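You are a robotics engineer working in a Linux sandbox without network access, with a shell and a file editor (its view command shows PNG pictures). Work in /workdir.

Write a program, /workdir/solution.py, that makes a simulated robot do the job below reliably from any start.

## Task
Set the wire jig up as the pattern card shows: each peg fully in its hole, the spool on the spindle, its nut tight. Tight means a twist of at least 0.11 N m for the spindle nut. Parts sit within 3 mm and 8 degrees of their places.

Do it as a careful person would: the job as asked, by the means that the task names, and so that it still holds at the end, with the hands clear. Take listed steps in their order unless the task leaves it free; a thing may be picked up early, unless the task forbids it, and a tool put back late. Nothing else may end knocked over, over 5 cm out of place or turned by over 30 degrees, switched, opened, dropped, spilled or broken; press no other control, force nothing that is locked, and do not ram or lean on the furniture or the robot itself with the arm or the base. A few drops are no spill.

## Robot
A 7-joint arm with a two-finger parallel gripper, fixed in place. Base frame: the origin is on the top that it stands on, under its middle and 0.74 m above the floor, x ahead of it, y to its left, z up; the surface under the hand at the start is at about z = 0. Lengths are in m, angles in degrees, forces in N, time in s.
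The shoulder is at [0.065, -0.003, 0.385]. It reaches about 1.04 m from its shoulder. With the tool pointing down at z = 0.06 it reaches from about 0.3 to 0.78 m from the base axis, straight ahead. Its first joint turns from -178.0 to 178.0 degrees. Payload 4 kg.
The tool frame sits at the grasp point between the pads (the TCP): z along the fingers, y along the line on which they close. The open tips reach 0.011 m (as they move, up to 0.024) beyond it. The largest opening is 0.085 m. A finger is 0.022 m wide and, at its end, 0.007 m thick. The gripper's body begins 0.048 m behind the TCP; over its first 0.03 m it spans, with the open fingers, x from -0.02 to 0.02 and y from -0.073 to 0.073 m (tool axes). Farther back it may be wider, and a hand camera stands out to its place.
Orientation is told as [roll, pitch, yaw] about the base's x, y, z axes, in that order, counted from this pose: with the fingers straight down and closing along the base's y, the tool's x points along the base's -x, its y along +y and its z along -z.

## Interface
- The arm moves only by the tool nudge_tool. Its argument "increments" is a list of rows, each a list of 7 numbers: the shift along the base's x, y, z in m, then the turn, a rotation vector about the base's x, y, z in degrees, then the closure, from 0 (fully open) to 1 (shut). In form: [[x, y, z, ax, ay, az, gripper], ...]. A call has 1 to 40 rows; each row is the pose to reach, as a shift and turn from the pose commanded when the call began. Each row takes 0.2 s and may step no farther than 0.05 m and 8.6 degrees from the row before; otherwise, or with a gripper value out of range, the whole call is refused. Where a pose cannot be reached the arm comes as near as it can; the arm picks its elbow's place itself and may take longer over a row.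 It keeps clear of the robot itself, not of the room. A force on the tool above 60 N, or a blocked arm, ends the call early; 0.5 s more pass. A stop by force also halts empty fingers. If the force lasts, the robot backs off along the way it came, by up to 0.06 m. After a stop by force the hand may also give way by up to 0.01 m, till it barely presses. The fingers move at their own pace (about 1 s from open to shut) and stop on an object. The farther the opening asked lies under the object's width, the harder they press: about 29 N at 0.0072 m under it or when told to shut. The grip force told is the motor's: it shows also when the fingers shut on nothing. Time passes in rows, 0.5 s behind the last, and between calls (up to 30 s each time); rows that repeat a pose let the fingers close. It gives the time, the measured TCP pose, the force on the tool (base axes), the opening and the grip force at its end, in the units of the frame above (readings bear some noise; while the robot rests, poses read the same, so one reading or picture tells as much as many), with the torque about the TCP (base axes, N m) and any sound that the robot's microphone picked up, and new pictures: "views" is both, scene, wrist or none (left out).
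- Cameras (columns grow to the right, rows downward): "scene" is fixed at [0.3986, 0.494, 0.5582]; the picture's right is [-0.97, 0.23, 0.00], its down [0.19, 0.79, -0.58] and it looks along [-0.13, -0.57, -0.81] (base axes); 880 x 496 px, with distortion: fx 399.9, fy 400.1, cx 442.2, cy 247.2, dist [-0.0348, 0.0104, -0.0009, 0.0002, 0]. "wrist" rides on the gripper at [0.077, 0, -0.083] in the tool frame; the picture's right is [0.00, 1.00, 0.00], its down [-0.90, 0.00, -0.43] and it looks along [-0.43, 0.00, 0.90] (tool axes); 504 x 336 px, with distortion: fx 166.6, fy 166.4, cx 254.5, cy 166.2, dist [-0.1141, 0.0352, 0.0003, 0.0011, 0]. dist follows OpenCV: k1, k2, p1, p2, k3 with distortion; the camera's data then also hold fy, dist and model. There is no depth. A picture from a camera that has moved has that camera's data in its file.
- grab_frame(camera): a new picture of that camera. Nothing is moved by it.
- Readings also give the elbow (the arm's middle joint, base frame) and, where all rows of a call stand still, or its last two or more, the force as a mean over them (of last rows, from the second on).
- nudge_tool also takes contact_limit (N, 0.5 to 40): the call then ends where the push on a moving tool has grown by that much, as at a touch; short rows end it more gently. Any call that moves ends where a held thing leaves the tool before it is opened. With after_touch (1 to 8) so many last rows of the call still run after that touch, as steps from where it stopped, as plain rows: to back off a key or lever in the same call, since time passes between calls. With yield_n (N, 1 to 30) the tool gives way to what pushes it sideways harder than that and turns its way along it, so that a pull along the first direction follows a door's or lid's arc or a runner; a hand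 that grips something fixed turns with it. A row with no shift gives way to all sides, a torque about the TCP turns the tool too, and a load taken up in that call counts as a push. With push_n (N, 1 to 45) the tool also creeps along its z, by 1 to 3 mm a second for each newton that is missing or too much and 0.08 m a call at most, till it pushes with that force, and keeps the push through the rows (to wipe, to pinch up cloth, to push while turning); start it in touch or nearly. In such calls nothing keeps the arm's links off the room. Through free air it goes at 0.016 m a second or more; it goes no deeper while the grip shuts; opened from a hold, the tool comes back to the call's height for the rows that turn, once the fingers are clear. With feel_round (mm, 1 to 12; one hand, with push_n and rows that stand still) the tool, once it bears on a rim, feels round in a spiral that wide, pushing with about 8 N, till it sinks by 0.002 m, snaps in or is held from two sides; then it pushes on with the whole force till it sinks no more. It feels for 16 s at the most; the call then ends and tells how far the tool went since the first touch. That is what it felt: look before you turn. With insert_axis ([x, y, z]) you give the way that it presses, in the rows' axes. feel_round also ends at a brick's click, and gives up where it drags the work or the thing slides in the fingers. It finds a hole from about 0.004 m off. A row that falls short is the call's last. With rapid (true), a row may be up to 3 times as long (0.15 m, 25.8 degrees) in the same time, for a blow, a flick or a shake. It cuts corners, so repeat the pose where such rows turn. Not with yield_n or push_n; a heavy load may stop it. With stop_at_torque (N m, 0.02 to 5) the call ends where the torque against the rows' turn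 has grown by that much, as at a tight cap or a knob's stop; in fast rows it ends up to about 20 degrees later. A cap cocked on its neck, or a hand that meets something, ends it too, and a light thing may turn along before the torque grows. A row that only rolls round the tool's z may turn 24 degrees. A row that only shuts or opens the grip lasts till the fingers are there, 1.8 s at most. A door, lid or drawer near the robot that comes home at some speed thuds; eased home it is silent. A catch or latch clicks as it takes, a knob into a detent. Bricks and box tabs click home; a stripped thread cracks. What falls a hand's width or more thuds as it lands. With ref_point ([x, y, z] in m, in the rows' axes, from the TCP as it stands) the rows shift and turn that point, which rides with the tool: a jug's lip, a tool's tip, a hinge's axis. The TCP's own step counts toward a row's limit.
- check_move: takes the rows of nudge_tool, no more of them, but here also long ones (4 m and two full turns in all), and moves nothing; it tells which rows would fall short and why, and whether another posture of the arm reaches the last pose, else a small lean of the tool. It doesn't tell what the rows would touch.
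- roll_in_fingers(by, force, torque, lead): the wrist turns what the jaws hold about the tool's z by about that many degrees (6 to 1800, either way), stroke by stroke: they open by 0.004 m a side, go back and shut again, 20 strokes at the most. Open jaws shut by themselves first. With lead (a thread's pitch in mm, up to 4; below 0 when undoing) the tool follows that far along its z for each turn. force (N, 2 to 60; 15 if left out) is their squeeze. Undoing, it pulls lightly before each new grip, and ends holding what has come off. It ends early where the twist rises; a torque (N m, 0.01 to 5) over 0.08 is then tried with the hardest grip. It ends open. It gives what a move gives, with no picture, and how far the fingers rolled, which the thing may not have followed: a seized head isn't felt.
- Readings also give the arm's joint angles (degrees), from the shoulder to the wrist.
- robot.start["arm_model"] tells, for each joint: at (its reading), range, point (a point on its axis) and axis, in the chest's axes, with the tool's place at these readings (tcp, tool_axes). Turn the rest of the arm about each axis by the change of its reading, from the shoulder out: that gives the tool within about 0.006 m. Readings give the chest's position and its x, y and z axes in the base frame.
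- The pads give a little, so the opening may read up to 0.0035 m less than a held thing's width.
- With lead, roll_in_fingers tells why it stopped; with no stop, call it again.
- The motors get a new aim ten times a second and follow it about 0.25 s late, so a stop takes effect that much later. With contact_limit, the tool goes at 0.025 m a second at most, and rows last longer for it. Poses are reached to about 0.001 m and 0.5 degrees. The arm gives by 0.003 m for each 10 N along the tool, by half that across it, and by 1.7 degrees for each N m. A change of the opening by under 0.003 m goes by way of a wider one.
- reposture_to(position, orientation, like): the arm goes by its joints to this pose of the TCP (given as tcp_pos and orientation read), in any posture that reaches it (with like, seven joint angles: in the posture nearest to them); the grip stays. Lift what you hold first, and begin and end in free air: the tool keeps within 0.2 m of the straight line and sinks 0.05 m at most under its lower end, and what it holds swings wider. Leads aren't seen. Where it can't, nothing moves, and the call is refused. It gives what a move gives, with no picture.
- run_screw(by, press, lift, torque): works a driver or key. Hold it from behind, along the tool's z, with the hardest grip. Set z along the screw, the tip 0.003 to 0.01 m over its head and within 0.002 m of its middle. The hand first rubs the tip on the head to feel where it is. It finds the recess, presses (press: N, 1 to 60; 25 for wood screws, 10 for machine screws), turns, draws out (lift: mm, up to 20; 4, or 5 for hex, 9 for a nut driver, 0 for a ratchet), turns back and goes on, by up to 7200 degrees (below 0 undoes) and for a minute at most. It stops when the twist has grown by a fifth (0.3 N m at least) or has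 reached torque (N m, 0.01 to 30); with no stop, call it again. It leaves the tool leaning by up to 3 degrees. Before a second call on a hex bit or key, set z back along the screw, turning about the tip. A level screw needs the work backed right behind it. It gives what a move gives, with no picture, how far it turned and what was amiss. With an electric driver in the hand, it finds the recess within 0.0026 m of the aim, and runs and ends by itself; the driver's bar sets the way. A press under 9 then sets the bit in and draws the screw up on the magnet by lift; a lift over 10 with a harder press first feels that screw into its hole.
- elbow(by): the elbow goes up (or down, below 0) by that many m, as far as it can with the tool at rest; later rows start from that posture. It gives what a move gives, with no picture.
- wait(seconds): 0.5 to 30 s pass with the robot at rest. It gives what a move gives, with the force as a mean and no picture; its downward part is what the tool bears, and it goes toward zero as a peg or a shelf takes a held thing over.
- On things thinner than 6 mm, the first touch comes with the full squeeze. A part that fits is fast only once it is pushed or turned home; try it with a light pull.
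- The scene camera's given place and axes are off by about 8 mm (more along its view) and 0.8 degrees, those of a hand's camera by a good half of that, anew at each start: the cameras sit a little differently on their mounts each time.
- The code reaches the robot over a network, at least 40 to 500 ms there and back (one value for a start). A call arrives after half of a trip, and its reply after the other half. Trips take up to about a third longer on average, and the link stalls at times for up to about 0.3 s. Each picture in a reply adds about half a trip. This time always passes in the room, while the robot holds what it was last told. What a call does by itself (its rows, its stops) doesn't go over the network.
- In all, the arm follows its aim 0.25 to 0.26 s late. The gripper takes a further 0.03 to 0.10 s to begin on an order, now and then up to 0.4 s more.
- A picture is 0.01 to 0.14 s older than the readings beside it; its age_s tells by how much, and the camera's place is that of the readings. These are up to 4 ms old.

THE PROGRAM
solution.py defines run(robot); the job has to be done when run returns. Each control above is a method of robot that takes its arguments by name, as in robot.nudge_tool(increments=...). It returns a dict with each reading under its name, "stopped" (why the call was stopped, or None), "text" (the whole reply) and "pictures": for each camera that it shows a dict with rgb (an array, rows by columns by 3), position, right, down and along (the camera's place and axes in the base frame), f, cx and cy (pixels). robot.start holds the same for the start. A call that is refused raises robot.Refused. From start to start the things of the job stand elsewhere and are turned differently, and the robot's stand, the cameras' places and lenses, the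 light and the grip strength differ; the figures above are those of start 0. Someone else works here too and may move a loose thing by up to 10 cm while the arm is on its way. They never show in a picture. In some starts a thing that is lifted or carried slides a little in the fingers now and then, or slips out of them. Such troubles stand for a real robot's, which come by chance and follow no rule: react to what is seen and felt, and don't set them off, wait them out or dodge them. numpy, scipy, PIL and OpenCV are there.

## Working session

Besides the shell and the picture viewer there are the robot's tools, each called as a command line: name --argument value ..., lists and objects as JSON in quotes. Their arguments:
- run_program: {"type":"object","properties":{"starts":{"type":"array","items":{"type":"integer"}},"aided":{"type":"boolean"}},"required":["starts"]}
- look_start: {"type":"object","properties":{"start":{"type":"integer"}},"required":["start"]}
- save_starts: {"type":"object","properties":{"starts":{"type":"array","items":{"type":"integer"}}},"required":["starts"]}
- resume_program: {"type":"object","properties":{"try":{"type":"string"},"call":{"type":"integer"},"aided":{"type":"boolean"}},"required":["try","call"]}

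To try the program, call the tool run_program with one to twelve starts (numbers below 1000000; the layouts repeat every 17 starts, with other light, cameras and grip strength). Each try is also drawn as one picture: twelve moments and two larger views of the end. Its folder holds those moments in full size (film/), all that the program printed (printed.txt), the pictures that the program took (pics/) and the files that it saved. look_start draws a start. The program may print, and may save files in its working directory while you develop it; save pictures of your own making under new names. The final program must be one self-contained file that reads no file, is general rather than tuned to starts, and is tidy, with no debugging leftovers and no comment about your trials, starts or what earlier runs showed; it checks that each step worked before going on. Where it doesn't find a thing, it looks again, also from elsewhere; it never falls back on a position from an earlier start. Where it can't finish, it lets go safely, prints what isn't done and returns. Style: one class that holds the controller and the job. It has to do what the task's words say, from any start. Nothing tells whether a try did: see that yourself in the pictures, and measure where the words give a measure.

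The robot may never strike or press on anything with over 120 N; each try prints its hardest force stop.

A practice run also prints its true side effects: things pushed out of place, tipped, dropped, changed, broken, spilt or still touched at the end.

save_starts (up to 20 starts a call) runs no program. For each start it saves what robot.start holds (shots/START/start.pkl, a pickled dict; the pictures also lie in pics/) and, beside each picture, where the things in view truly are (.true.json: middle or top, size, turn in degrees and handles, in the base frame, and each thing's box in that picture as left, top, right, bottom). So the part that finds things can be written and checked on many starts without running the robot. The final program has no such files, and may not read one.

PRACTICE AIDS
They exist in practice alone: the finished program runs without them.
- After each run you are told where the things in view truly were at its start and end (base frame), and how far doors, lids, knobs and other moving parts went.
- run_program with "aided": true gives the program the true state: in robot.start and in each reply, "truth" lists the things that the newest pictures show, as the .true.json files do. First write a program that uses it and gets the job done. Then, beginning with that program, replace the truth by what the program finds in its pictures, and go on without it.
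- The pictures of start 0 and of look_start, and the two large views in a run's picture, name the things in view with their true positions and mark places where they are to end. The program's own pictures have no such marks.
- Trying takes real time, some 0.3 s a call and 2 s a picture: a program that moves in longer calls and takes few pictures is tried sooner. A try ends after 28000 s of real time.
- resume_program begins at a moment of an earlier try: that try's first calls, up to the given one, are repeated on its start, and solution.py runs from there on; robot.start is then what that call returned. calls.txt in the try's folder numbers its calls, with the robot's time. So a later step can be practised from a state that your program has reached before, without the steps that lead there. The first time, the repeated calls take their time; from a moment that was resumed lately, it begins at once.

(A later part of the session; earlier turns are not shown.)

```bash
cd /workdir && wc -l src/* && cat mk.sh && ls runs | tail -20
```

```text
   64 src/p0_head.py
  246 src/p1_geometry.py
  223 src/p2_scene.py
  228 src/p3_parts.py
   98 src/p4_grips.py
  310 src/p5_motion.py
  545 src/p6_job.py
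 1714 total
#!/bin/bash
cd /workdir; cat src/p[0-9]*.py $@ > solution.py; python -m py_compile solution.py && wc -l solution.py
013_start80
013_start83
014_start100
014_start87
014_start88
014_start90
014_start91
014_start93
014_start94
014_start96
015_start101
015_start110
015_start111
015_start92
015_start98
015_start99
016_start102
016_start108
016_start116
016_start127
```

```bash
cd /workdir && cat src/p0_head.py src/p1_geometry.py 2>/dev/null || ls src
```

```text
"""Sets the wire jig up as its pattern card shows: pegs, spool and thumb nut.

The hand camera is calibrated on the jig's holes. Each part is measured from several sides just
before it is picked, stood up in the hand if it lies or leans, and felt into its place.
Lengths are in m, angles in degrees, forces in N.
"""
from contextlib import suppress
from functools import lru_cache
from itertools import chain, islice, product, takewhile
from types import SimpleNamespace as Record

import cv2
import numpy as np
from scipy import ndimage
from scipy.optimize import least_squares
from scipy.spatial.transform import Rotation

UP = np.array([0.0, 0.0, 1.0])
TOOL_DOWN = np.diag([-1.0, 1.0, -1.0])
WIDE = 0.0853                                   # the fingers' full opening
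PAD_HALF, PAD_LENGTH = 0.011, 0.0375
LINK_RADIUS = 0.075                             # of the upper arm and forearm, with a margin
HIGH = 0.38                                     # a height at which the hand clears everything
ROUTE_HEIGHTS = (0.0, 0.10, 0.13, 0.17, 0.22, 0.28, 0.34)
CAMERA = np.array([0.077, 0.0, -0.083])         # the hand camera in the tool frame

# A part is a stack of rods (radius, from, to) along its axis, which points down once it is fitted.
PIN = (0.0023, 0.010, 0.021)
SHAPES = {
    "large former": [(0.014, -0.010, 0.010), PIN],
    "medium former": [(0.010, -0.010, 0.010), PIN],
    "brass peg": [(0.006, -0.010, 0.010), PIN],
    "spool": [(0.027, -0.011, 0.011)],
    "nut": [(0.0125, -0.005, 0.005), (0.007, 0.005, 0.009)],
}
SIDE_GAP = 0.005                                # between each open finger and a part
PITCHES = sorted({sign * pitch for sign in (1, -1)                     # of a part between the pads
                  for pitch in (0, 10, 20, 30, 40, 45, 50, 55, 70, 90, 110, 125, 130, 135, 140, 150, 165, 180)})
PAINT = {"large former": 0, "spool": 0, "medium former": 1, "brass peg": 2, "nut": 2}     # white, blue, brass
LIKELY = 0.36                                   # the score from which a sighting is taken for a part
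ROUGH = 0.011                                   # the room kept round a part that is only sighted
PATIENCE = 14                                   # setbacks and new grips in a row before giving up
RIM = 12                                        # points compared along each edge of an outline
PEGS = ("large former", "medium former", "brass peg")

# The jig's frame: the middle hole on the plate's top, x from column A to G, y from row 7 to 1.
CELLS = [(column, row) for column in range(7) for row in range(7)]
GRID = np.array([[column - 3, 3 - row, 0.0] for column, row in CELLS])
JIG_PITCH, PLATE_HALF, JIG_HEIGHT = 0.020, 0.080, 0.022
SPINDLE = np.array([0.115, 0.020, -0.012])      # its foot
SPINDLE_LENGTH = 0.036
SEATED = (-0.0075, 0.0025)                      # heights felt on a part that is home; the jig may rock
NUT_TORQUE, NUT_LEAD = 0.17, 0.001              # N m; m a turn

# The parts board's frame: its middle on the table, with the rails towards -x.
BOARD_HALF, BOARD_TOP, RAIL_TOP = np.array([0.290, 0.095]), 0.012, 0.026
WALLS = (0.68, 0.44)                            # the room's corner, in which the bench stands
RAILS = [((-0.277, y - 0.0115), (-0.107, y + 0.0115)) for y in (-0.052, 0.0, 0.052)]

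# The card's frame: the middle dot of its drawing, x to the right, y up its face.
CARD_PITCH, CARD_LEAN, CARD_MIDDLE = 0.0318, 30.0, 0.1185
CARD_LOW, CARD_HIGH = np.array([-0.144, -0.132]), np.array([0.276, 0.167])


# ---------------------------------------------------------------- geometry

def dot(a, b):
    return np.einsum("...i,...i->...", a, b)[..., None]


def unit(v):
    return v / np.maximum(np.sqrt(dot(v, v)), 1e-12)


def turn(vector):
    """The rotation matrix of a rotation vector."""
    return cv2.Rodrigues(np.radians(np.asarray(vector, float)))[0]


def turn_between(start, end):
    """The rotation vector that takes one orientation to another."""
    return Rotation.from_matrix(end @ np.swapaxes(start, -1, -2)).as_rotvec(degrees=True)


def angle(a, b):
    return np.degrees(np.arccos(np.clip(np.sum(unit(a) * unit(b), axis=-1), -1, 1)))


def axes_along(z):
    """Some right-handed axes whose third one is z."""
    x = unit(np.cross(np.where(np.abs(z[..., 2:]) < 0.9, UP, [1.0, 0, 0]), z))
    return np.stack([x, np.cross(z, x), z], axis=-1)


def frame(p, R):
    return Record(p=np.array(p, float), R=np.array(R, float))


def to_world(pose, points):
    return np.asarray(points) @ pose.R.T + pose.p


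def to_local(pose, points):
    return (np.asarray(points) - pose.p) @ pose.R


def mesh(*ranges):
    """All combinations of the given coordinates, one point a row."""
    return np.stack(np.meshgrid(*ranges, indexing="ij"), axis=-1).reshape(-1, len(ranges))


def box(pose, low, high, margin=0.0):
    low, high = np.array(low), np.array(high)
    return Record(p=to_world(pose, (low + high) / 2), R=pose.R, half=(high - low) / 2, round=False,
                  margin=margin)


def rod(origin, axis, radius, start, end, margin=0.0):
    return Record(p=origin + axis * (start + end) / 2, R=axes_along(axis), round=True, margin=margin,
                  half=np.array([radius, radius, (end - start) / 2]))


def width_of(kind):
    return 2 * SHAPES[kind][0][0]


def part_solids(part, margin=0.0):
    return [rod(part.p, part.axis, *piece, margin) for piece in SHAPES[part.kind]]


def gap_to(solid, points):
    """The signed distance of points from a box or rod."""
    local = solid.R.T @ (points.reshape(-1, 3) - solid.p).T
    if solid.round:
        local = np.stack([np.sqrt(local[0] ** 2 + local[1] ** 2), local[2]])
    excess = np.abs(local) - solid.half[-len(local):, None]
    gap = np.sqrt(np.sum(np.maximum(excess, 0) ** 2, axis=0)) + np.minimum(excess.max(axis=0), 0)
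    return gap.reshape(points.shape[:-1])


def clearance(points, solids, far=0.03):
    """The least distance, up to `far`, of a set of points from the table and the solids' margins."""
    low, high = points.min(axis=0), points.max(axis=0)
    least = min(far, low[2])
    for solid in solids:
        extent = np.abs(solid.R) @ solid.half + max(least + solid.margin, 0)
        if np.all(solid.p + extent > low) and np.all(solid.p - extent < high):
            least = min(least, gap_to(solid, points).min() - solid.margin)
    return least


def hidden(eye, points, solids):
    """Which points lie behind one of the boxes as seen from eye."""
    blocked = np.zeros(points.shape[:-1], bool)
    for solid in solids:
        start = to_local(solid, eye)
        step = to_local(solid, points) - start + 1e-12
        a, b = (-solid.half - start) / step, (solid.half - start) / step
        enter, leave = np.minimum(a, b).max(axis=-1), np.maximum(a, b).min(axis=-1)
        blocked |= (enter < leave) & (enter < 0.995) & (leave > 0)
    return blocked


def raised(pose, shift):
    return frame(pose.p + shift, pose.R)


def rows_needed(start, end, step=0.042, twist=7.2):
    return max(np.linalg.norm(end.p - start.p) / step, np.linalg.norm(turn_between(start.R, end.R)) / twist, 1e-6)


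def between(start, end, *limits):
    """Evenly spaced poses after start and up to end, no farther apart than the limits."""
    count, twist = np.ceil(rows_needed(start, end, *limits)), turn_between(start.R, end.R)
    return [frame(start.p + (end.p - start.p) * k, turn(twist * k) @ start.R) for k in np.arange(1, count + 1) / count]


def skin(low, high, spacing):
    """Points on the faces of an axis-parallel box."""
    points = mesh(*[np.linspace(a, b, int(np.ceil((b - a) / spacing)) + 1) for a, b in zip(low, high)])
    return points[np.any(np.isclose(points, low) | np.isclose(points, high), axis=1)]


def tube(radius, start, end, spacing):
    """Points on the side of a rod along z."""
    around = np.linspace(0, 2 * np.pi, max(8, int(2 * np.pi * radius / spacing)), endpoint=False)
    a, z = mesh(around, np.linspace(start, end, int((end - start) / spacing) + 2)).T
    return np.c_[radius * np.cos(a), radius * np.sin(a), z]


def part_points(part):
    points = np.vstack([tube(*piece, 0.004) for piece in SHAPES[part.kind]])
    return to_world(frame(part.p, axes_along(part.axis)), points)


def fingertip(opening):
    """How far the tips reach beyond the TCP: the fingers swing on links."""
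    return np.sqrt(0.057 ** 2 - (opening / 2 - 0.005) ** 2) - 0.0328


@lru_cache(maxsize=None)
def hand_pieces(opening):
    """Convex pieces of the fingers and of the rest of the hand, as points in the tool frame."""
    tip, y = fingertip(opening), opening / 2
    finger = [skin((-PAD_HALF, y, tip - PAD_LENGTH), (PAD_HALF, y + 0.007, tip), 0.0037),
              skin((-0.008, y + 0.007, tip - PAD_LENGTH), (0.008, y + 0.013, tip - 0.005), 0.006),
              skin((-0.015, y, tip - 0.056), (0.015, y + 0.028, tip - 0.038), 0.008),
              skin((-0.019, y / 2 + 0.003, tip - 0.078), (0.019, min(y + 0.044, 0.074), tip - 0.054), 0.01)]
    body = [skin((-0.020, -0.074, -0.100), (0.020, 0.074, -0.050), 0.012),
            skin((0.062, -0.016, -0.118), (0.095, 0.016, -0.082), 0.009),
            skin((-0.057, -0.016, -0.125), (-0.030, 0.016, -0.084), 0.009),
            skin((0.030, -0.048, -0.172), (0.082, 0.048, -0.136), 0.018),
            tube(0.039, -0.200, -0.100, 0.016), tube(0.052, -0.360, -0.215, 0.03)]
    return finger + [piece * [1, -1, 1] for piece in finger], body


@lru_cache(maxsize=None)
def hand_points(opening):
    fingers, body = hand_pieces(opening)
    return np.vstack(fingers), np.vstack(body)


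def jig_solids(jig):
    foot = to_world(jig, SPINDLE)
    return [box(jig, (-PLATE_HALF, -PLATE_HALF, -0.012), (PLATE_HALF, PLATE_HALF, 0)),
            box(jig, (-0.083, -0.083, -JIG_HEIGHT), (0.150, 0.083, -0.012)),
            rod(foot, jig.R[:, 2], 0.0045, 0, SPINDLE_LENGTH)]


def board_solids(board):
    return [box(board, (*-BOARD_HALF, 0), (*BOARD_HALF, BOARD_TOP))] + [
        box(board, (*low, BOARD_TOP), (*high, RAIL_TOP)) for low, high in RAILS]


def wall_solids(board):
    return [box(board, (WALLS[0], -2, -1), (2, 2, 2)), box(board, (-2, WALLS[1], -1), (2, 2, 2))]


def card_solid(card):
    return box(card, (*CARD_LOW, -0.2), (*CARD_HIGH, 0), margin=0.004)


def stand_solids():
    base = frame(np.zeros(3), np.eye(3))
    return [box(base, (-0.09, -0.145, 0), (0.13, 0.22, 0.105), margin=0.01),
            rod(np.array([0.06, 0, 0]), UP, 0.05, 0, 0.45, margin=0.02),
            rod(np.array([-0.055, 0.15, 0]), UP, 0.03, 0, 1.0, margin=0.02)]


# ---------------------------------------------------------------- cameras

def make_view(picture, mount=np.zeros(9), opening=None):
    """A picture with its camera model. `mount` corrects the camera's place, turn and lens."""
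    u, _, vt = np.linalg.svd(np.array([picture["right"], picture["down"], picture["along"]]).T)
    view = Record(rgb=np.asarray(picture["rgb"], np.float32), told=frame(picture["position"], u @ vt),
                  lens=np.array([picture["f"], picture.get("fy", picture["f"]), picture["cx"], picture["cy"]]),
                  dist=np.array(picture.get("dist", np.zeros(5)), float), opening=opening, maps={})
    remount(view, mount)
    view.free = np.ones(view.rgb.shape[:2], np.float32)
    if opening is not None:
        view.free -= hand_mask(view, round(opening, 3))
    return view


def remount(view, mount):
    view.p, view.R = to_world(view.told, mount[:3]), view.told.R @ turn(mount[3:6])
    view.focal, view.centre = view.lens[:2] * (1 + mount[6]), view.lens[2:] + mount[7:9]
    return view


def project(view, points):
    """The pixels at which points appear; those far out of sight land far outside the picture."""
    p, R = view.p.astype(points.dtype), view.R.astype(points.dtype)
    x, y, depth = R.T @ (points.reshape(-1, 3) - p).T
    x, y = (np.clip(across / np.maximum(depth, 1e-4), -5, 5) for across in (x, y))
    k1, k2, p1, p2, k3, fx, fy, cx, cy = np.r_[view.dist, view.focal, view.centre].tolist()
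    r2 = x * x + y * y
    k = 1 + r2 * (k1 + r2 * (k2 + r2 * k3)) + 2 * (p1 * y + p2 * x)
    return np.stack([(x * k + p2 * r2) * fx + cx, (y * k + p1 * r2) * fy + cy], axis=-1).reshape(*points.shape[:-1], 2)


def hand_mask(view, opening):
    """Where the hand covers its own camera's picture, with a margin."""
    tilt = np.radians(25.5)
    mounted = np.array([[0, -np.cos(tilt), -np.sin(tilt)], [1, 0, 0], [0, -np.sin(tilt), np.cos(tilt)]])
    camera = Record(p=CAMERA, R=mounted, dist=view.dist, focal=view.lens[:2], centre=view.lens[2:])
    shift = to_local(view.told, view.p)
    camera.p, camera.R = CAMERA + mounted @ shift, mounted @ view.told.R.T @ view.R
    fingers, body = hand_pieces(opening)
    mask = np.zeros(view.rgb.shape[:2], np.uint8)
    for piece in fingers + body[:1]:
        pixels = np.clip(project(camera, piece), -2000, 2000).astype(np.int32)
        cv2.fillConvexPoly(mask, cv2.convexHull(pixels), 1)
    return cv2.dilate(mask, np.ones((7, 7), np.uint8))


def sample(image, pixels):
    """An image's values at any array of pixel positions; zero outside of it."""
    flat = pixels.reshape(-1, 2).astype(np.float32)
    padded = np.vstack([flat, np.zeros((-len(flat) % 512, 2), np.float32)]).reshape(-1, 512, 2)
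    values = cv2.remap(image, padded, None, cv2.INTER_LINEAR, borderMode=cv2.BORDER_CONSTANT)
    return values.reshape(-1, *image.shape[2:])[:len(flat)].reshape(*pixels.shape[:-1], *image.shape[2:])


def sheet(pose, low, high, step):
    """A grid of points in a frame's x-y plane, indexed [x, y]."""
    x, y = (np.arange(a, b + step / 2, step) for a, b in zip(low, high))
    return to_world(pose, mesh(x, y, [0.0])).reshape(len(x), len(y), 3)
```

```bash
cd /workdir && cat src/p2_scene.py src/p4_grips.py
```

```text
# ---------------------------------------------------------------- finding the fixed things

def ramp(values, low, high):
    return np.clip((values - low) / (high - low), 0, 1).astype(np.float32)


def tones(view):
    """Each pixel's log brightness, its green against red, and its green against blue."""
    if "tones" not in view.maps:
        red, green, blue = np.moveaxis(np.log(cv2.GaussianBlur(view.rgb, (0, 0), 0.6) + 4), 2, 0)
        view.maps["tones"] = np.dstack([green, green - red, green - blue])
    return view.maps["tones"]


def overlay(views, points, measure, solids=()):
    """The mean of a measure of the pictures at points in space, and how many pictures show each."""
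    total = count = np.zeros(points.shape[:-1], np.float32)
    for view in views:
        pixels = project(view, points)
        seen = sample(view.free, pixels) * ~hidden(view.p, points, solids)
        total, count = total + seen * sample(measure(view), pixels), count + seen
    return (total / np.maximum(count, 0.5)).astype(np.float32), count


def best_placing(layers, pose, points, size, turns):
    """Slides and turns stencils over maps of a frame's sheet; gives the best score and its frame."""
    step = np.linalg.norm(points[1, 0] - points[0, 0])
    span = np.arange(-int(size / step), int(size / step) + 1, dtype=np.float32) * step
    offsets = mesh(span, span).reshape(len(span), len(span), 2)
    best = -np.inf, None
    for spin in (turn(degrees * UP) for degrees in turns):
        local = offsets @ spin[:2, :2].astype(np.float32)
        score = sum(cv2.filter2D(values, -1, stencil(local).astype(np.float32), borderType=cv2.BORDER_CONSTANT)
                    for values, stencil in layers) * step ** 2
        if score.max() > best[0]:
            best = score.max(), frame(points[np.unravel_index(score.argmax(), score.shape)], pose.R @ spin)
    return best


def inside(points, low, high, blur=0.003):
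    """One within a rectangle and zero outside of it, with a soft edge."""
    (left, front), (right, back), x, y = low, high, points[..., 0], points[..., 1]
    depth = np.minimum(np.minimum(x - left, right - x), np.minimum(y - front, back - y))
    return ramp(depth, -blur / 2, blur / 2)


def felt(view):
    """One on the board's green felt, a little below zero on wood."""
    _, against_red, against_blue = np.moveaxis(tones(view), 2, 0)
    return (ramp(against_red, 0.08, 0.2) * ramp(against_blue, -0.05, 0.05)
            - 0.3 * ramp(-against_red, -0.03, 0.05) * ramp(against_blue, 0.2, 0.3))


def find_board(views, near=None):
    """The parts board's frame, from anywhere on the bench or close to an earlier guess; or None."""
    def stencil(points):
        rails = sum(inside(points, low, high) for low, high in RAILS)
        return 2 * (inside(points, 0.003 - BOARD_HALF, BOARD_HALF - 0.003) - rails) - inside(
            points, -0.03 - BOARD_HALF, BOARD_HALF + 0.03)

    searches = [(0.002, 0.35, np.arange(-3, 3.1, 0.3))]
    if near is None:
        near, searches = frame([0.45, 0, 0], np.eye(3)), [(0.008, 0.8, range(0, 360, 3))] + searches
    near = frame(near.p + UP * BOARD_TOP, near.R)
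    for step, size, turns in searches:
        points = sheet(near, (-size, -size), (size, size), step)
        score, near = best_placing([(overlay(views, points, felt)[0], stencil)], near, points, 0.345, turns)
    return frame(near.p * [1, 1, 0], near.R) if score > 0.025 else None


def neutral(view):
    """One on white, grey and black; zero on wood, felt, brass and blue."""
    _, against_red, against_blue = np.moveaxis(tones(view), 2, 0)
    return ramp(-np.abs(against_red + 0.02), -0.2, -0.12) * ramp(-np.abs(against_blue - 0.05), -0.25, -0.17)


def dots(brightness, step, size):
    """How much darker than all around them the spots of up to the given size are, in a rectified map."""
    width = int(size / step) | 1
    closed = cv2.morphologyEx(brightness, cv2.MORPH_CLOSE, cv2.getStructuringElement(cv2.MORPH_ELLIPSE, (width, width)))
    return closed - brightness


def lattice(points, pitch, blur):
    """A stencil of seven by seven dots, with a ring around each that cancels it."""
    nearest = np.clip(np.round(points[..., :2] / pitch), -3, 3) * pitch
    spread = np.sum((points[..., :2] - nearest) ** 2, axis=-1) / (2 * blur ** 2)
    return np.exp(-spread) - 0.25 * np.exp(-spread / 4)


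def measure_dots(view, pose, pitch, size, solids=()):
    """The lattice places (in the pose's frame) whose dots show plainly, and the pixels of their middles."""
    step = pitch / 40
    around = sheet(frame(np.zeros(3), np.eye(3)), (-14 * step,) * 2, (14 * step,) * 2, step)
    radius = np.linalg.norm(around, axis=-1)
    places, pixels = [], []
    for place in GRID * pitch:
        middle = place
        for _ in range(3):
            patch = project(view, to_world(pose, middle + around))
            level = sample(tones(view)[..., 0], patch)
            rim = (radius > 1.15 * size) & (radius < 1.45 * size)
            slope = np.linalg.lstsq(np.c_[around[rim][:, :2], np.ones(rim.sum())], level[rim], rcond=None)[0]
            dark = around[..., :2] @ slope[:2] + slope[2] - level
            depth = dark[radius < size].max()
            weight = np.maximum(dark - 0.3 * depth, 0) * (radius < 1.15 * size) + 1e-9
            middle = middle + np.tensordot(weight, around, 2) / weight.sum()
        if (depth > 0.12 and dark[rim].std() < 0.2 * depth and sample(view.free, patch).min() > 0.99
                and np.linalg.norm(middle - place) < 0.3 * pitch and not hidden(view.p, to_world(pose, middle), solids)):
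            places.append(place)
            pixels.append(project(view, to_world(pose, middle)))
    return np.array(places).reshape(-1, 3), np.array(pixels).reshape(-1, 2)


def nudged(pose, change):
    return frame(to_world(pose, change[:3]), pose.R @ turn(change[3:6]))


def fit_dots(sightings, pose, mount=None):
    """Fits a frame, and the camera's mount if one is given, to (view, places, pixels) sightings.

    Returns the frame, the mount and each sighting's median miss in pixels.
    """
    scale = np.array([1e-3] * 3 + [0.3] * 3 + [1e-3] * 3 + [0.3] * 3 + [0.003, 0.5, 0.5])

    def misses(x):
        x = x * scale[:len(x)]
        return [project(view if mount is None else remount(view, x[6:]), to_world(nudged(pose, x), places)) - pixels
                for view, places, pixels in sightings]

    start = np.zeros(6) if mount is None else np.r_[np.zeros(6), mount] / scale
    x = least_squares(lambda x: np.r_[np.vstack(misses(x)).ravel(), 0.03 * x[6:], 0.01 * x[:6]], start,
                      loss="soft_l1", f_scale=0.3).x
    errors = [np.median(np.linalg.norm(miss, axis=1)) for miss in misses(x)]
    x *= scale[:len(x)]
    return nudged(pose, x), x[6:], errors


def find_jig(view, near, reach, turns, solids=()):
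    """The jig's frame and the sighting of its holes in one picture, searching round a guess; or None."""
    def plate(points):
        return 2 * inside(points, -half, half) - inside(points, -half - 0.015, half + 0.015)

    def tab(points):
        return inside(points, (0.085, -0.07), (0.14, 0.07))

    pose, half = near, np.full(2, PLATE_HALF)
    for step, span, spins in ((0.004, reach, turns), (0.0015, 0.025, np.arange(-5, 5.1, 1))):
        points = sheet(pose, (-0.16 - span,) * 2, (0.16 + span,) * 2, step)
        grey, seen = overlay([view], points, neutral, solids)
        level = sample(tones(view)[..., 0], project(view, points))
        light = ramp(level - np.median(tones(view)[..., 0][view.free > 0]), -0.75, -0.55)
        layers = [(grey * light - 0.5 * (1 - grey * light) * seen.astype(np.float32), plate), (grey * (1 - light), tab)]
        if step < 0.002:
            holes = np.minimum(dots(level, step, 0.011), 0.4) * cv2.erode(seen.astype(np.float32), np.ones((7, 7)))
            layers.append((150 * holes, lambda local: lattice(local, JIG_PITCH, 0.0022)))
        pose = best_placing(layers, pose, points, 0.175, spins)[1]
    for _ in range(2):
        sighting = (view, *measure_dots(view, pose, JIG_PITCH, 0.0045, solids))
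        if len(sighting[1]) < 14:
            return None
        pose, _, errors = fit_dots([sighting], pose)
    return (pose, sighting) if errors[0] < 0.5 and angle(pose.R[:, 2], UP) < 20 else None


def card_frame(board, x, y, yaw):
    return frame(to_world(board, [x, y, CARD_MIDDLE]), board.R @ turn(yaw * UP) @ turn([90 - CARD_LEAN, 0, 0]))


def panel_edges(view, card):
    """How much lighter the paper is than the drawing's grey panel, across the panel's two sides."""
    pairs = mesh([3.35, -3.35, 3.76, -3.76], np.arange(-2.5, 3), [0.0]).reshape(2, 2, -1, 3) * CARD_PITCH
    pixels = project(view, to_world(card, pairs))
    panel, paper = sample(tones(view)[..., 0], pixels)
    return np.median((paper - panel) * (sample(view.free, pixels).min(axis=0) > 0.99), axis=1)


def find_card(view, board):
    """The frame of the card, which leans behind the board, from the dots of its drawing; or None."""
    level = tones(view)[..., 0]
    ring = [np.roll(level, (round(4 * np.sin(a)), round(4 * np.cos(a))), (0, 1)) for a in np.arange(12) * np.pi / 6]
    spots = cv2.GaussianBlur(np.clip(np.min(ring, axis=0) - level, 0, 0.3) * view.free, (0, 0), 1.2)
    shifts, best = np.arange(-0.22, 0.12, 0.003), (-1, None)
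    for y, yaw in product(np.arange(0.14, 0.33, 0.003), np.arange(-24, 25, 1.5)):
        poses = card_frame(board, 0, y, yaw)
        points = to_world(poses, GRID * CARD_PITCH) + shifts[:, None, None] * board.R[:, 0]
        score = np.sqrt(sample(spots, project(view, points))).sum(axis=1)
        best = max(best, (score.max(), (shifts[score.argmax()], y, yaw)))
    pose = card_frame(board, *best[1])
    for _ in range(2):
        sighting = (view, *measure_dots(view, pose, CARD_PITCH, 0.0065))
        if len(sighting[1]) < 18:
            return None
        pose, _, errors = fit_dots([sighting], pose)
        pose = max((raised(pose, pose.R[:, 0] * columns * CARD_PITCH) for columns in (0, -1, 1)),
                   key=lambda card: panel_edges(view, card).clip(-0.05, 0.05).sum())
    standing = abs(angle(pose.R[:, 1], UP) - CARD_LEAN) < 6 and abs(pose.p[2] - CARD_MIDDLE) < 0.014
    return pose if errors[0] < 0.5 and standing and panel_edges(view, pose).min() > 0.02 else None


def read_card(view, card):
    """The kind of peg that the drawing's discs ask for in each cell, or None if it isn't all legible."""
    def pixels(places, offsets):
        return project(view, to_world(card, places[:, None] + offsets))

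    places = GRID * CARD_PITCH
    rings, middles = (pixels(places, tube(radius, 0, 0, 0.003)) for radius in (0.009, 0.001))
    if sample(view.free, rings).min() < 0.99:
        return None
    panel = np.median(sample(tones(view), pixels(places, np.array([[0.5, 0.5, 0]]) * CARD_PITCH)), axis=0)
    pattern = {}
    for cell, inner, outer in zip(CELLS, *(np.median(sample(tones(view), at), axis=1) - panel for at in (middles, rings))):
        if inner[2] < -0.3:
            pattern[cell] = "medium former"
        elif inner[2] > 0.3 and outer[2] > 0.12:
            pattern[cell] = "brass peg"
        elif inner[0] > outer[0] - 0.07:
            pattern[cell] = "large former"
    large = np.array([cell for cell, kind in pattern.items() if kind == "large former"]).reshape(-1, 2)
    crowded = any(np.any(np.abs(large - cell).sum(axis=1) == 1) for cell in pattern)
    return pattern if pattern and not crowded else None


# ---------------------------------------------------------------- places and grips

def make_spot(name, kind, floor, entry=0.0, rest=0.0, spare=0.0, lean=60.5, tilt=0, **where):
    """A place for a part: a named slot on the jig, or a nameless one on the table.

    The part bears on the rim `entry` above its place and, once in, comes to rest `rest` above it. The
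    fingers have room down to `floor` below its middle, and may leave it `spare` short of home. The
    hand may `lean` so far. At a `tilt` of 0 the part stands, at 90 it lies, at 180 it is upside down.
    """
    return Record(name=name, kind=kind, floor=floor, entry=entry, rest=rest, spare=spare, lean=lean, tilt=tilt,
                  filled=False, **where)


def make_slots(pattern):
    """Where each part belongs, in the jig's frame and in the order of work."""
    cells = sorted(pattern, key=lambda cell: np.hypot(cell[0] - 3, cell[1] - 3))
    pegs = [make_spot(f"{pattern[column, row]} in {'ABCDEFG'[column]}{row + 1}", pattern[column, row], 0.010,
                      entry=0.011, spare=0.005, place=GRID[CELLS.index((column, row))] * JIG_PITCH + UP * 0.010)
            for column, row in cells]
    spool = make_spot("spool on the spindle", "spool", 0.011, entry=SPINDLE_LENGTH, place=SPINDLE + UP * 0.011)
    nut = make_spot("nut tight on the spindle", "nut", 0.0065, entry=0.0125, rest=0.0065, lean=10.5,
                    place=SPINDLE + UP * 0.0325)
    return pegs + [spool, nut]


def pitch_of(axis):
    """The angle by which an axis in the tool frame leans from the fingers towards the camera."""
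    return np.degrees(np.arctan2(axis[0], axis[2]))


def grip_for(part, R, skew=0.0):
    """A part as the fingers would hold it at an orientation, once they have turned it by `skew` on the table.

    They hold it by its sides or, if its axis lies along their closing line, by its ends.
    """
    axis, pieces = turn(skew * UP) @ part.axis @ R, SHAPES[part.kind]
    by_ends = abs(axis[1]) > 0.7
    axis = unit(axis * ([0, 1, 0] if by_ends else [1, 0, 1]))
    p = -axis * (pieces[0][1] + pieces[-1][2]) / 2 * by_ends
    span = np.abs((part_points(part) - part.p) @ R[:, 1] + p[1]).max()
    return Record(kind=part.kind, p=p, axis=axis, down=-UP @ R, by_ends=by_ends, opening=2 * (span + SIDE_GAP),
                  width=pieces[-1][2] - pieces[0][1] if by_ends else width_of(part.kind))


def lean_for(grip, spot):
    """How far the hand must lean about its closing line to set a gripped part down at a spot."""
    if grip.by_ends:
        return -pitch_of(grip.down) if spot.tilt == 90 else 90.0
    return np.copysign(spot.tilt, pitch_of(grip.axis)) - pitch_of(grip.axis)


def overreach(grip, middles, spot):
    """How much too far down the fingertips reach when a part, held at these places, is home."""
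    down = turn([0, -lean_for(grip, spot), 0])[:, 2]
    return PAD_HALF * abs(down[0]) + fingertip(grip.width) * down[2] - middles @ down - spot.floor + 0.002


def best_place(grip, part, R, spot, solids):
    """The merit and the place (in the tool frame) at which a part sits best between the pads; or None."""
    _, start, end = SHAPES[part.kind][0]
    tip = fingertip(grip.width)
    across = [0.0] if spot.rest else np.arange(-0.015, 0.0151, 0.001)
    middles = grip.p + mesh(across, [0.0], tip + np.arange(-0.018, 0.006, 0.001))
    line = middles[:, None] + np.linspace(start, end, 21)[:, None] * grip.axis
    depth = np.minimum(PAD_HALF - np.abs(line[..., 0]), tip - line[..., 2])
    hold = (end - start) * ramp(depth, 0.002 * grip.by_ends, 0.005).mean(axis=1) / (1 + 2 * grip.by_ends)
    short = overreach(grip, middles, spot)
    usable = (hold > 0.0018) & (short <= spot.spare + 0.001 * (not spot.name))
    if not usable.any():
        return None
    middles, hold, short, y = middles[usable], hold[usable], short[usable], grip.opening / 2 + 0.007
    ends = np.vstack([skin((-PAD_HALF, grip.width / 2, tip - 0.012), (PAD_HALF, y, tip), 0.006),
                      skin((-0.008, y, tip - 0.02), (0.008, y + 0.006, tip - 0.005), 0.008)])
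    points = part.p + (np.vstack([ends, ends * [1, -1, 1]]) - middles[:, None]) @ R.T
    gap = np.min([points[..., 2]] + [gap_to(solid, points) - solid.margin for solid in solids], axis=(0, 2))
    merit = (np.minimum(hold, 0.7 * (end - start)) + np.minimum(gap, 0.002) + 0.3 * np.minimum(gap, 0.006)
             - 0.3 * np.maximum(short, 0) - 0.15 * np.abs(middles[:, 0]))
    merit = np.where(gap > 0.001, merit, -np.inf)
    return (1000 * merit.max(), middles[merit.argmax()]) if gap.max() > 0.001 else None


def fits(pose, opening, solids):
    """The clearance of the hand at an opening; its body counts as a little larger."""
    fingers, body = hand_points(round(opening, 3))
    return min(clearance(to_world(pose, fingers), solids), clearance(to_world(pose, body), solids) - 0.004)


def hand_turns(part, awkward):
    """Yields (orientation, skew) of the hand round a part; for an awkward one also skewed and by its ends."""
    tilt = angle(part.axis, -UP)
    for skew in (0, 15, -15, 30, -30) if awkward and abs(tilt - 90) < 15 else (0,):
        axes = axes_along(turn(skew * UP) @ part.axis)
        for roll in np.arange(0, 360, 7.5 if 20 < tilt < 160 else 15):
            rolled = axes @ turn(roll * UP)
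            turns = [turn([0, pitch, 0]) for pitch in PITCHES] + [turn([90, 0, 0]), turn([-90, 0, 0])] * (awkward and abs(skew) < 20)
            yield from ((rolled @ R, skew) for R in turns if angle((rolled @ R)[:, 2], -UP) < 62)
```

```bash
cd /workdir && cat src/p3_parts.py
```

```text
# ---------------------------------------------------------------- finding the loose parts

def paints(view):
    """How white, blue, brassy and steely each pixel is, judged against the bench's wood."""
    if "paints" not in view.maps:
        tone = tones(view)
        woody = (np.abs(tone[..., 2] - 0.43) < 0.17) & (np.abs(tone[..., 1] + 0.12) < 0.14) & (view.free > 0)
        wood = np.median(tone[woody], axis=0) if woody.sum() > 500 else np.array([5.1, -0.12, 0.43])
        light, against_red, against_blue = np.moveaxis(tone - wood, 2, 0)
        blue = ramp(-against_blue, 0.55, 0.8)
        steel = ramp(-against_blue, 0.08, 0.22) * ramp(-against_red, -0.36, -0.26) * (1 - blue)
        white = (steel * ramp(against_blue, -0.65, -0.5) * ramp(light, -1.2, -0.8)
                 * (1 - cv2.dilate(blue, np.ones((5, 5)))))
        view.maps["paints"] = np.dstack([white, blue, ramp(against_blue, 0.08, 0.3) * ramp(light, -2.0, -1.0), steel])
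    return view.maps["paints"]


def sight_lines(view, every):
    """The direction in which every so manieth pixel looks."""
    height, width = view.free.shape
    pixels = mesh(np.arange(0.0, height, every), np.arange(0.0, width, every))[:, ::-1] + (every - 1) / 2
    flat = cv2.undistortPoints(((pixels - view.centre) / view.focal)[:, None], np.eye(3), view.dist)[:, 0]
    return unit(np.c_[flat, np.ones(len(flat))] @ view.R.T).reshape(-(-height // every), -1, 3)


def backdrop_free(view, solids):
    """One where the picture shows neither the hand nor one of the solids."""
    rays = sight_lines(view, 2)
    covered = hidden(view.p, view.p + rays * view.p[2] / np.maximum(-rays[..., 2:], 0.1), solids).astype(np.uint8)
    covered = cv2.dilate(covered, np.ones((3, 3), np.uint8))
    return view.free * (1 - cv2.resize(covered, view.free.shape[::-1], interpolation=cv2.INTER_NEAREST))


def disc_mean(values, radius):
    span = np.arange(-int(radius) - 1, int(radius) + 2)
    disc = ramp(radius - np.hypot(*np.meshgrid(span, span)), -0.5, 0.5)
    return cv2.filter2D(values, -1, disc / disc.sum())


def spot_parts(views, pose, low, high, backdrops, blockers):
    """Rough sightings of parts over a patch of the bench, by the colours on which the pictures agree."""
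    step, heights = 0.002, np.arange(0.006, 0.042, 0.004)
    ground = sheet(pose, low, high, step)
    images = [np.dstack([paints(view)[..., :3], np.ones_like(view.free)]) * backdrop_free(view, backdrops)[..., None]
              for view in views]
    scores = {kind: [] for kind in SHAPES}
    for height in heights:
        points = ground + UP * height
        total = sum(sample(image, project(view, points))
                    * np.minimum((0.3 / np.linalg.norm(points - view.p, axis=-1, keepdims=True)) ** 2, 2).astype(np.float32)
                    for view, image in zip(views, images))
        colours = total[..., :3] / (total[..., 3:] + 0.3)
        vacant = np.all([gap_to(solid, points) > 0.002 for solid in blockers], axis=0)
        for kind, layers in scores.items():
            radius, paint = SHAPES[kind][0][0] / step, np.ascontiguousarray(colours[..., PAINT[kind]])
            near, far = radius + 1.5, radius + 4.5
            around = (disc_mean(paint, far) * far ** 2 - disc_mean(paint, near) * near ** 2) / (far ** 2 - near ** 2)
            layers.append((disc_mean(paint, radius * 0.95) - 1.4 * around) * vacant)
    sightings, found = [], []
    for kind, score in scores.items():
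        best, level = np.max(score, axis=0), np.argmax(score, axis=0)
        peaks = np.argwhere((best == ndimage.maximum_filter(best, 5)) & (best > 0.22))
        sightings += [Record(kind=kind, p=ground[x, y] + UP * heights[level[x, y]], axis=-UP, margin=ROUGH,
                             score=best[x, y]) for x, y in peaks]
    for part in sorted(sightings, key=lambda part: -part.score):
        radius = SHAPES[part.kind][0][0]
        discs = [project(view, to_world(frame(part.p, axes_along(unit(part.p - view.p))), tube(radius, 0, 0, 0.002)))
                 for view in views]
        left = sum(sample(image, 0.6 * disc + 0.4 * disc.mean(axis=0)).mean(axis=0) for image, disc in zip(images, discs))
        if left[PAINT[part.kind]] > 0.2 * (left[3] + 0.3) and not any(overlap(part, other) for other in found):
            found.append(part)
            for image, disc in zip(images, discs):
                grown = disc + (disc - disc.mean(axis=0)) * 0.006 / radius
                claimed = cv2.fillConvexPoly(np.zeros(image.shape[:2], np.uint8), grown.clip(-999, 1999).astype(np.int32), 1)
                image[claimed > 0, :3] = 0
    return found


def overlap(part, other):
    return np.linalg.norm((part.p - other.p)[:2]) < 0.8 * (SHAPES[part.kind][0][0] + SHAPES[other.kind][0][0]) + 0.002


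def outline(piece, eye, middles, axes):
    """A rod's edges as seen from eye, for many poses: points, outward normals and lengths.

    They come as the near face's far rim, its near rim, the far face's near rim, and the two sides.
    """
    radius, start, end = piece
    middles, half = (middles + axes * (start + end) / 2)[:, None], (end - start) / 2
    ray = unit(middles - eye)
    away = axes[:, None] * np.sign(dot(ray, axes[:, None]) + 1e-12)
    side = unit(np.cross(away, ray + 1e-9))
    back, arc = np.cross(side, away), np.float32((np.arange(RIM) + 0.5) * np.pi / RIM)[:, None]
    rim = np.cos(arc) * side + np.sin(arc) * back
    normal = np.cross(np.cos(arc) * back - np.sin(arc) * side, ray)
    length = np.sqrt(dot(normal, normal))[..., 0] * radius * np.pi / RIM
    normal = unit(normal) * np.sign(dot(normal, rim))
    flank = np.resize(np.float32([1, -1]), (RIM, 1)) * side
    height = arc * 2 / np.pi - 1
    points = [radius * rim - half * away, -radius * rim - half * away, half * away - radius * rim,
              radius * flank + half * height * away]
    lengths = [length] * 3 + [np.broadcast_to(dot(ray, back)[..., 0] * 4 * half / RIM, length.shape)]
    return (middles[:, None] + np.stack(points, axis=1), np.stack([normal, -normal, -normal, flank], axis=1),
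            np.stack(lengths, axis=1))


def likeness(kind, views, middles, axes):
    """How well each of many poses of a part explains the edges and colours in the pictures."""
    head, total = SHAPES[kind][0], 0.0
    framed = np.float32([1, 1, 1, 0] if kind == "spool" else [1, 0, 1, 1])[:, None]
    sharp = np.float32([1, 1, 1, 0] if kind == "spool" else [1, 0.6, 1, 1])[:, None]
    middles, axes = np.float32(middles), np.float32(axes)
    for view in views:
        def edges(piece):
            points, normals, lengths = outline(piece, np.float32(view.p), middles, axes)
            pixels = project(view, points)
            outward = project(view, points + 0.0008 * normals) - pixels
            step = sample(view.cues, pixels - outward) - sample(view.cues, pixels + outward)
            change = np.sqrt(dot(step[..., :3], step[..., :3]))[..., 0]
            return points, pixels, outward, lengths * sample(view.free, pixels), change / (change + 0.25), step[..., 3]

        _, pixels, outward, lengths, edge, colour = edges(head)
        colour += sample(view.paint, pixels - 3 * outward) - sample(view.paint, pixels + 3 * outward)
        score = np.sum(lengths * (sharp * (edge - 0.15) + 0.4 * framed * colour * sample(view.plain, pixels)), axis=(1, 2))
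        for piece in SHAPES[kind][1:]:
            points, pixels, outward, lengths, edge, _ = edges(piece)
            ray = unit(points - np.float32(view.p))
            beyond, slope = dot(points - middles[:, None, None], axes[:, None, None]), dot(ray, axes[:, None, None])
            crossing = points - ray * (beyond - head[2]) / np.maximum(slope, 1e-3) - (middles + axes * head[2])[:, None, None]
            shown = np.where(slope > 0, ramp(np.sqrt(dot(crossing, crossing)) - head[0], 0, 0.001), 1)[..., 0]
            shown *= ~hidden(view.p, middles + axes * (piece[1] + piece[2]) / 2, view.screens)[:, None, None]
            if piece is PIN:
                lit = ramp(axes[:, 2], -0.4, -0.1)[:, None, None]
                edge -= 0.6 * lit * (1 - sample(view.steel, pixels - 2 * outward))
            score += np.sum((lengths * shown * (edge - 0.2))[:, [0, 2, 3]], axis=(1, 2))
        total = total + score
    return total / (len(views) * (2 * np.pi * head[0] + 2 * (head[2] - head[1])))


def resting_gap(kind, middles, axes, supports):
    """How far each of many poses of a part hovers over (or, below zero, sinks into) what could bear it."""
    rims = np.vstack([tube(radius, start, end, max(radius / 2, 0.005)) for radius, start, end in SHAPES[kind]])
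    points = middles[:, None] + rims @ np.swapaxes(axes_along(axes), 1, 2)
    return np.min([points[..., 2]] + [gap_to(solid, points) for solid in supports], axis=(0, 2))


def climb(score, middles, axes, shifts, tilts, rounds, keep, random):
    """Improves many poses by shrinking random steps, dropping the worse ones as it goes."""
    values = score(middles, axes)
    for k in range(rounds):
        order = np.argsort(-values)[:max(keep, int(len(values) * 0.8))]
        middles, axes, values = middles[order], axes[order], values[order]
        tries, shrink = max(2, 160 // len(values)), 0.07 ** (k / rounds)
        noise = random.normal(size=(2, tries, len(values), 3)) * random.uniform(0, 1.5, (2, tries, len(values), 1)) * shrink
        moved, turned = middles + noise[0] * shifts, unit(axes + noise[1] * tilts)
        trial = score(moved.reshape(-1, 3), turned.reshape(-1, 3)).reshape(tries, -1)
        pick = trial.argmax(axis=0), np.arange(len(values))
        better = (trial[pick] > values)[:, None]
        middles, axes = np.where(better, moved[pick], middles), np.where(better, turned[pick], axes)
        values = np.maximum(values, trial[pick])
    return values.max(), middles[values.argmax()], axes[values.argmax()]


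def prepare(views, kind, backdrops, screens):
    for view in views:
        view.paint, view.steel = paints(view)[..., PAINT[kind]].copy(), paints(view)[..., 3].copy()
        view.cues = np.dstack([tones(view) * np.float32([0.6, 1.2, 1.0]), view.paint])
        view.plain, view.screens = backdrop_free(view, backdrops), screens


def label_side(middle, axis, views):
    """Above zero if the spool's pink label is on the face that the axis points to, else below."""
    radius, _, half = SHAPES["spool"][0]
    vote = 0.0
    for view in views:
        facing = axis @ unit(view.p - middle)
        face = frame(middle + axis * half * np.sign(facing), axes_along(axis))
        rings = [project(view, to_world(face, tube(share * radius, 0, 0, 0.002))) for share in (0.45, 0.82)]
        label, rim = (np.median(sample(tones(view)[..., 1], ring)) for ring in rings)
        vote += facing * abs(facing) * (rim - label - 0.08) * sample(view.free, np.vstack(rings)).mean() ** 4
    return vote


def fit_part(guess, views, supports, backdrops, spread=0.003):
    """A part's pose from close pictures. It is taken to stand or lie flat where that fits as well."""
    kind, random = guess.kind, np.random.default_rng(0)
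    supports = [solid for solid in supports if gap_to(solid, guess.p) < 0.045]
    prepare(views, kind, backdrops, [solid for solid in supports if not solid.round])

    def score(middles, axes):
        gap = resting_gap(kind, middles, axes, supports)
        return likeness(kind, views, middles, axes) - 40 * np.maximum(np.abs(gap) - 0.0015, 0)

    axes = unit(random.normal(size=(400, 3)))
    best = climb(score, guess.p + random.normal(size=axes.shape) * spread, axes, 0.003, 0.3, 24, 6, random)
    radius, top, bottom = SHAPES[kind][0][0], -SHAPES[kind][0][1], SHAPES[kind][-1][2]
    floors = {0.0} | {round(solid.p[2] + solid.half[2], 4) for solid in supports if not solid.round and solid.R[2, 2] > 0.9999}
    level = np.array([1.0, 1.0, 0.0])
    options = [best, climb(score, np.tile(best[1], (12, 1)), np.tile(-best[2], (12, 1)), 0.001, 0.1, 8, 3, random)]
    for floor, (height, axis) in product(floors, ((bottom, -UP), (top, UP), (radius, None))):
        if abs(floor + height - best[1][2]) < 0.008:
            middles = best[1] * level + UP * (floor + height) + random.normal(size=(24, 3)) * level * 0.002
            axes = unit(random.normal(size=(24, 3)) * level) if axis is None else np.tile(axis, (24, 1))
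            value, *pose = climb(score, middles, axes, 0.002 * level, 0.3 * level * (axis is None), 12, 3, random)
            options.append((value * 1.08, *pose))
    value, middle, axis = max(options, key=lambda option: option[0])
    if kind == "spool" and label_side(middle, axis, views) > 0:
        axis = -axis
    return Record(kind=kind, p=middle, axis=axis, margin=0.0015, score=value)


def seen_at(part, views, backdrops):
    """How well pictures show a part at, or within a little of, its supposed pose."""
    prepare(views, part.kind, backdrops, [])
    middles = part.p + mesh(*[np.arange(-0.002, 0.0021, 0.001)] * 3)
    return likeness(part.kind, views, middles, np.tile(part.axis, (len(middles), 1))).max()


def slide_of(part, view, ways):
    """How far a held part has plainly slid in the fingers along one of the given directions."""
    view = Record(**{**vars(view), "free": np.ones_like(view.free)})
    prepare([view], part.kind, [], [])
    shifts = np.vstack([np.arange(-0.0015, 0.012, 0.0005)[:, None] * way for way in ways])
    scores = likeness(part.kind, [view], part.p + shifts, np.tile(part.axis, (len(shifts), 1)))
    plain = scores.max() > scores[np.linalg.norm(shifts, axis=1) < 0.0016].max() + 0.16
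    return shifts[scores.argmax()] * plain
```

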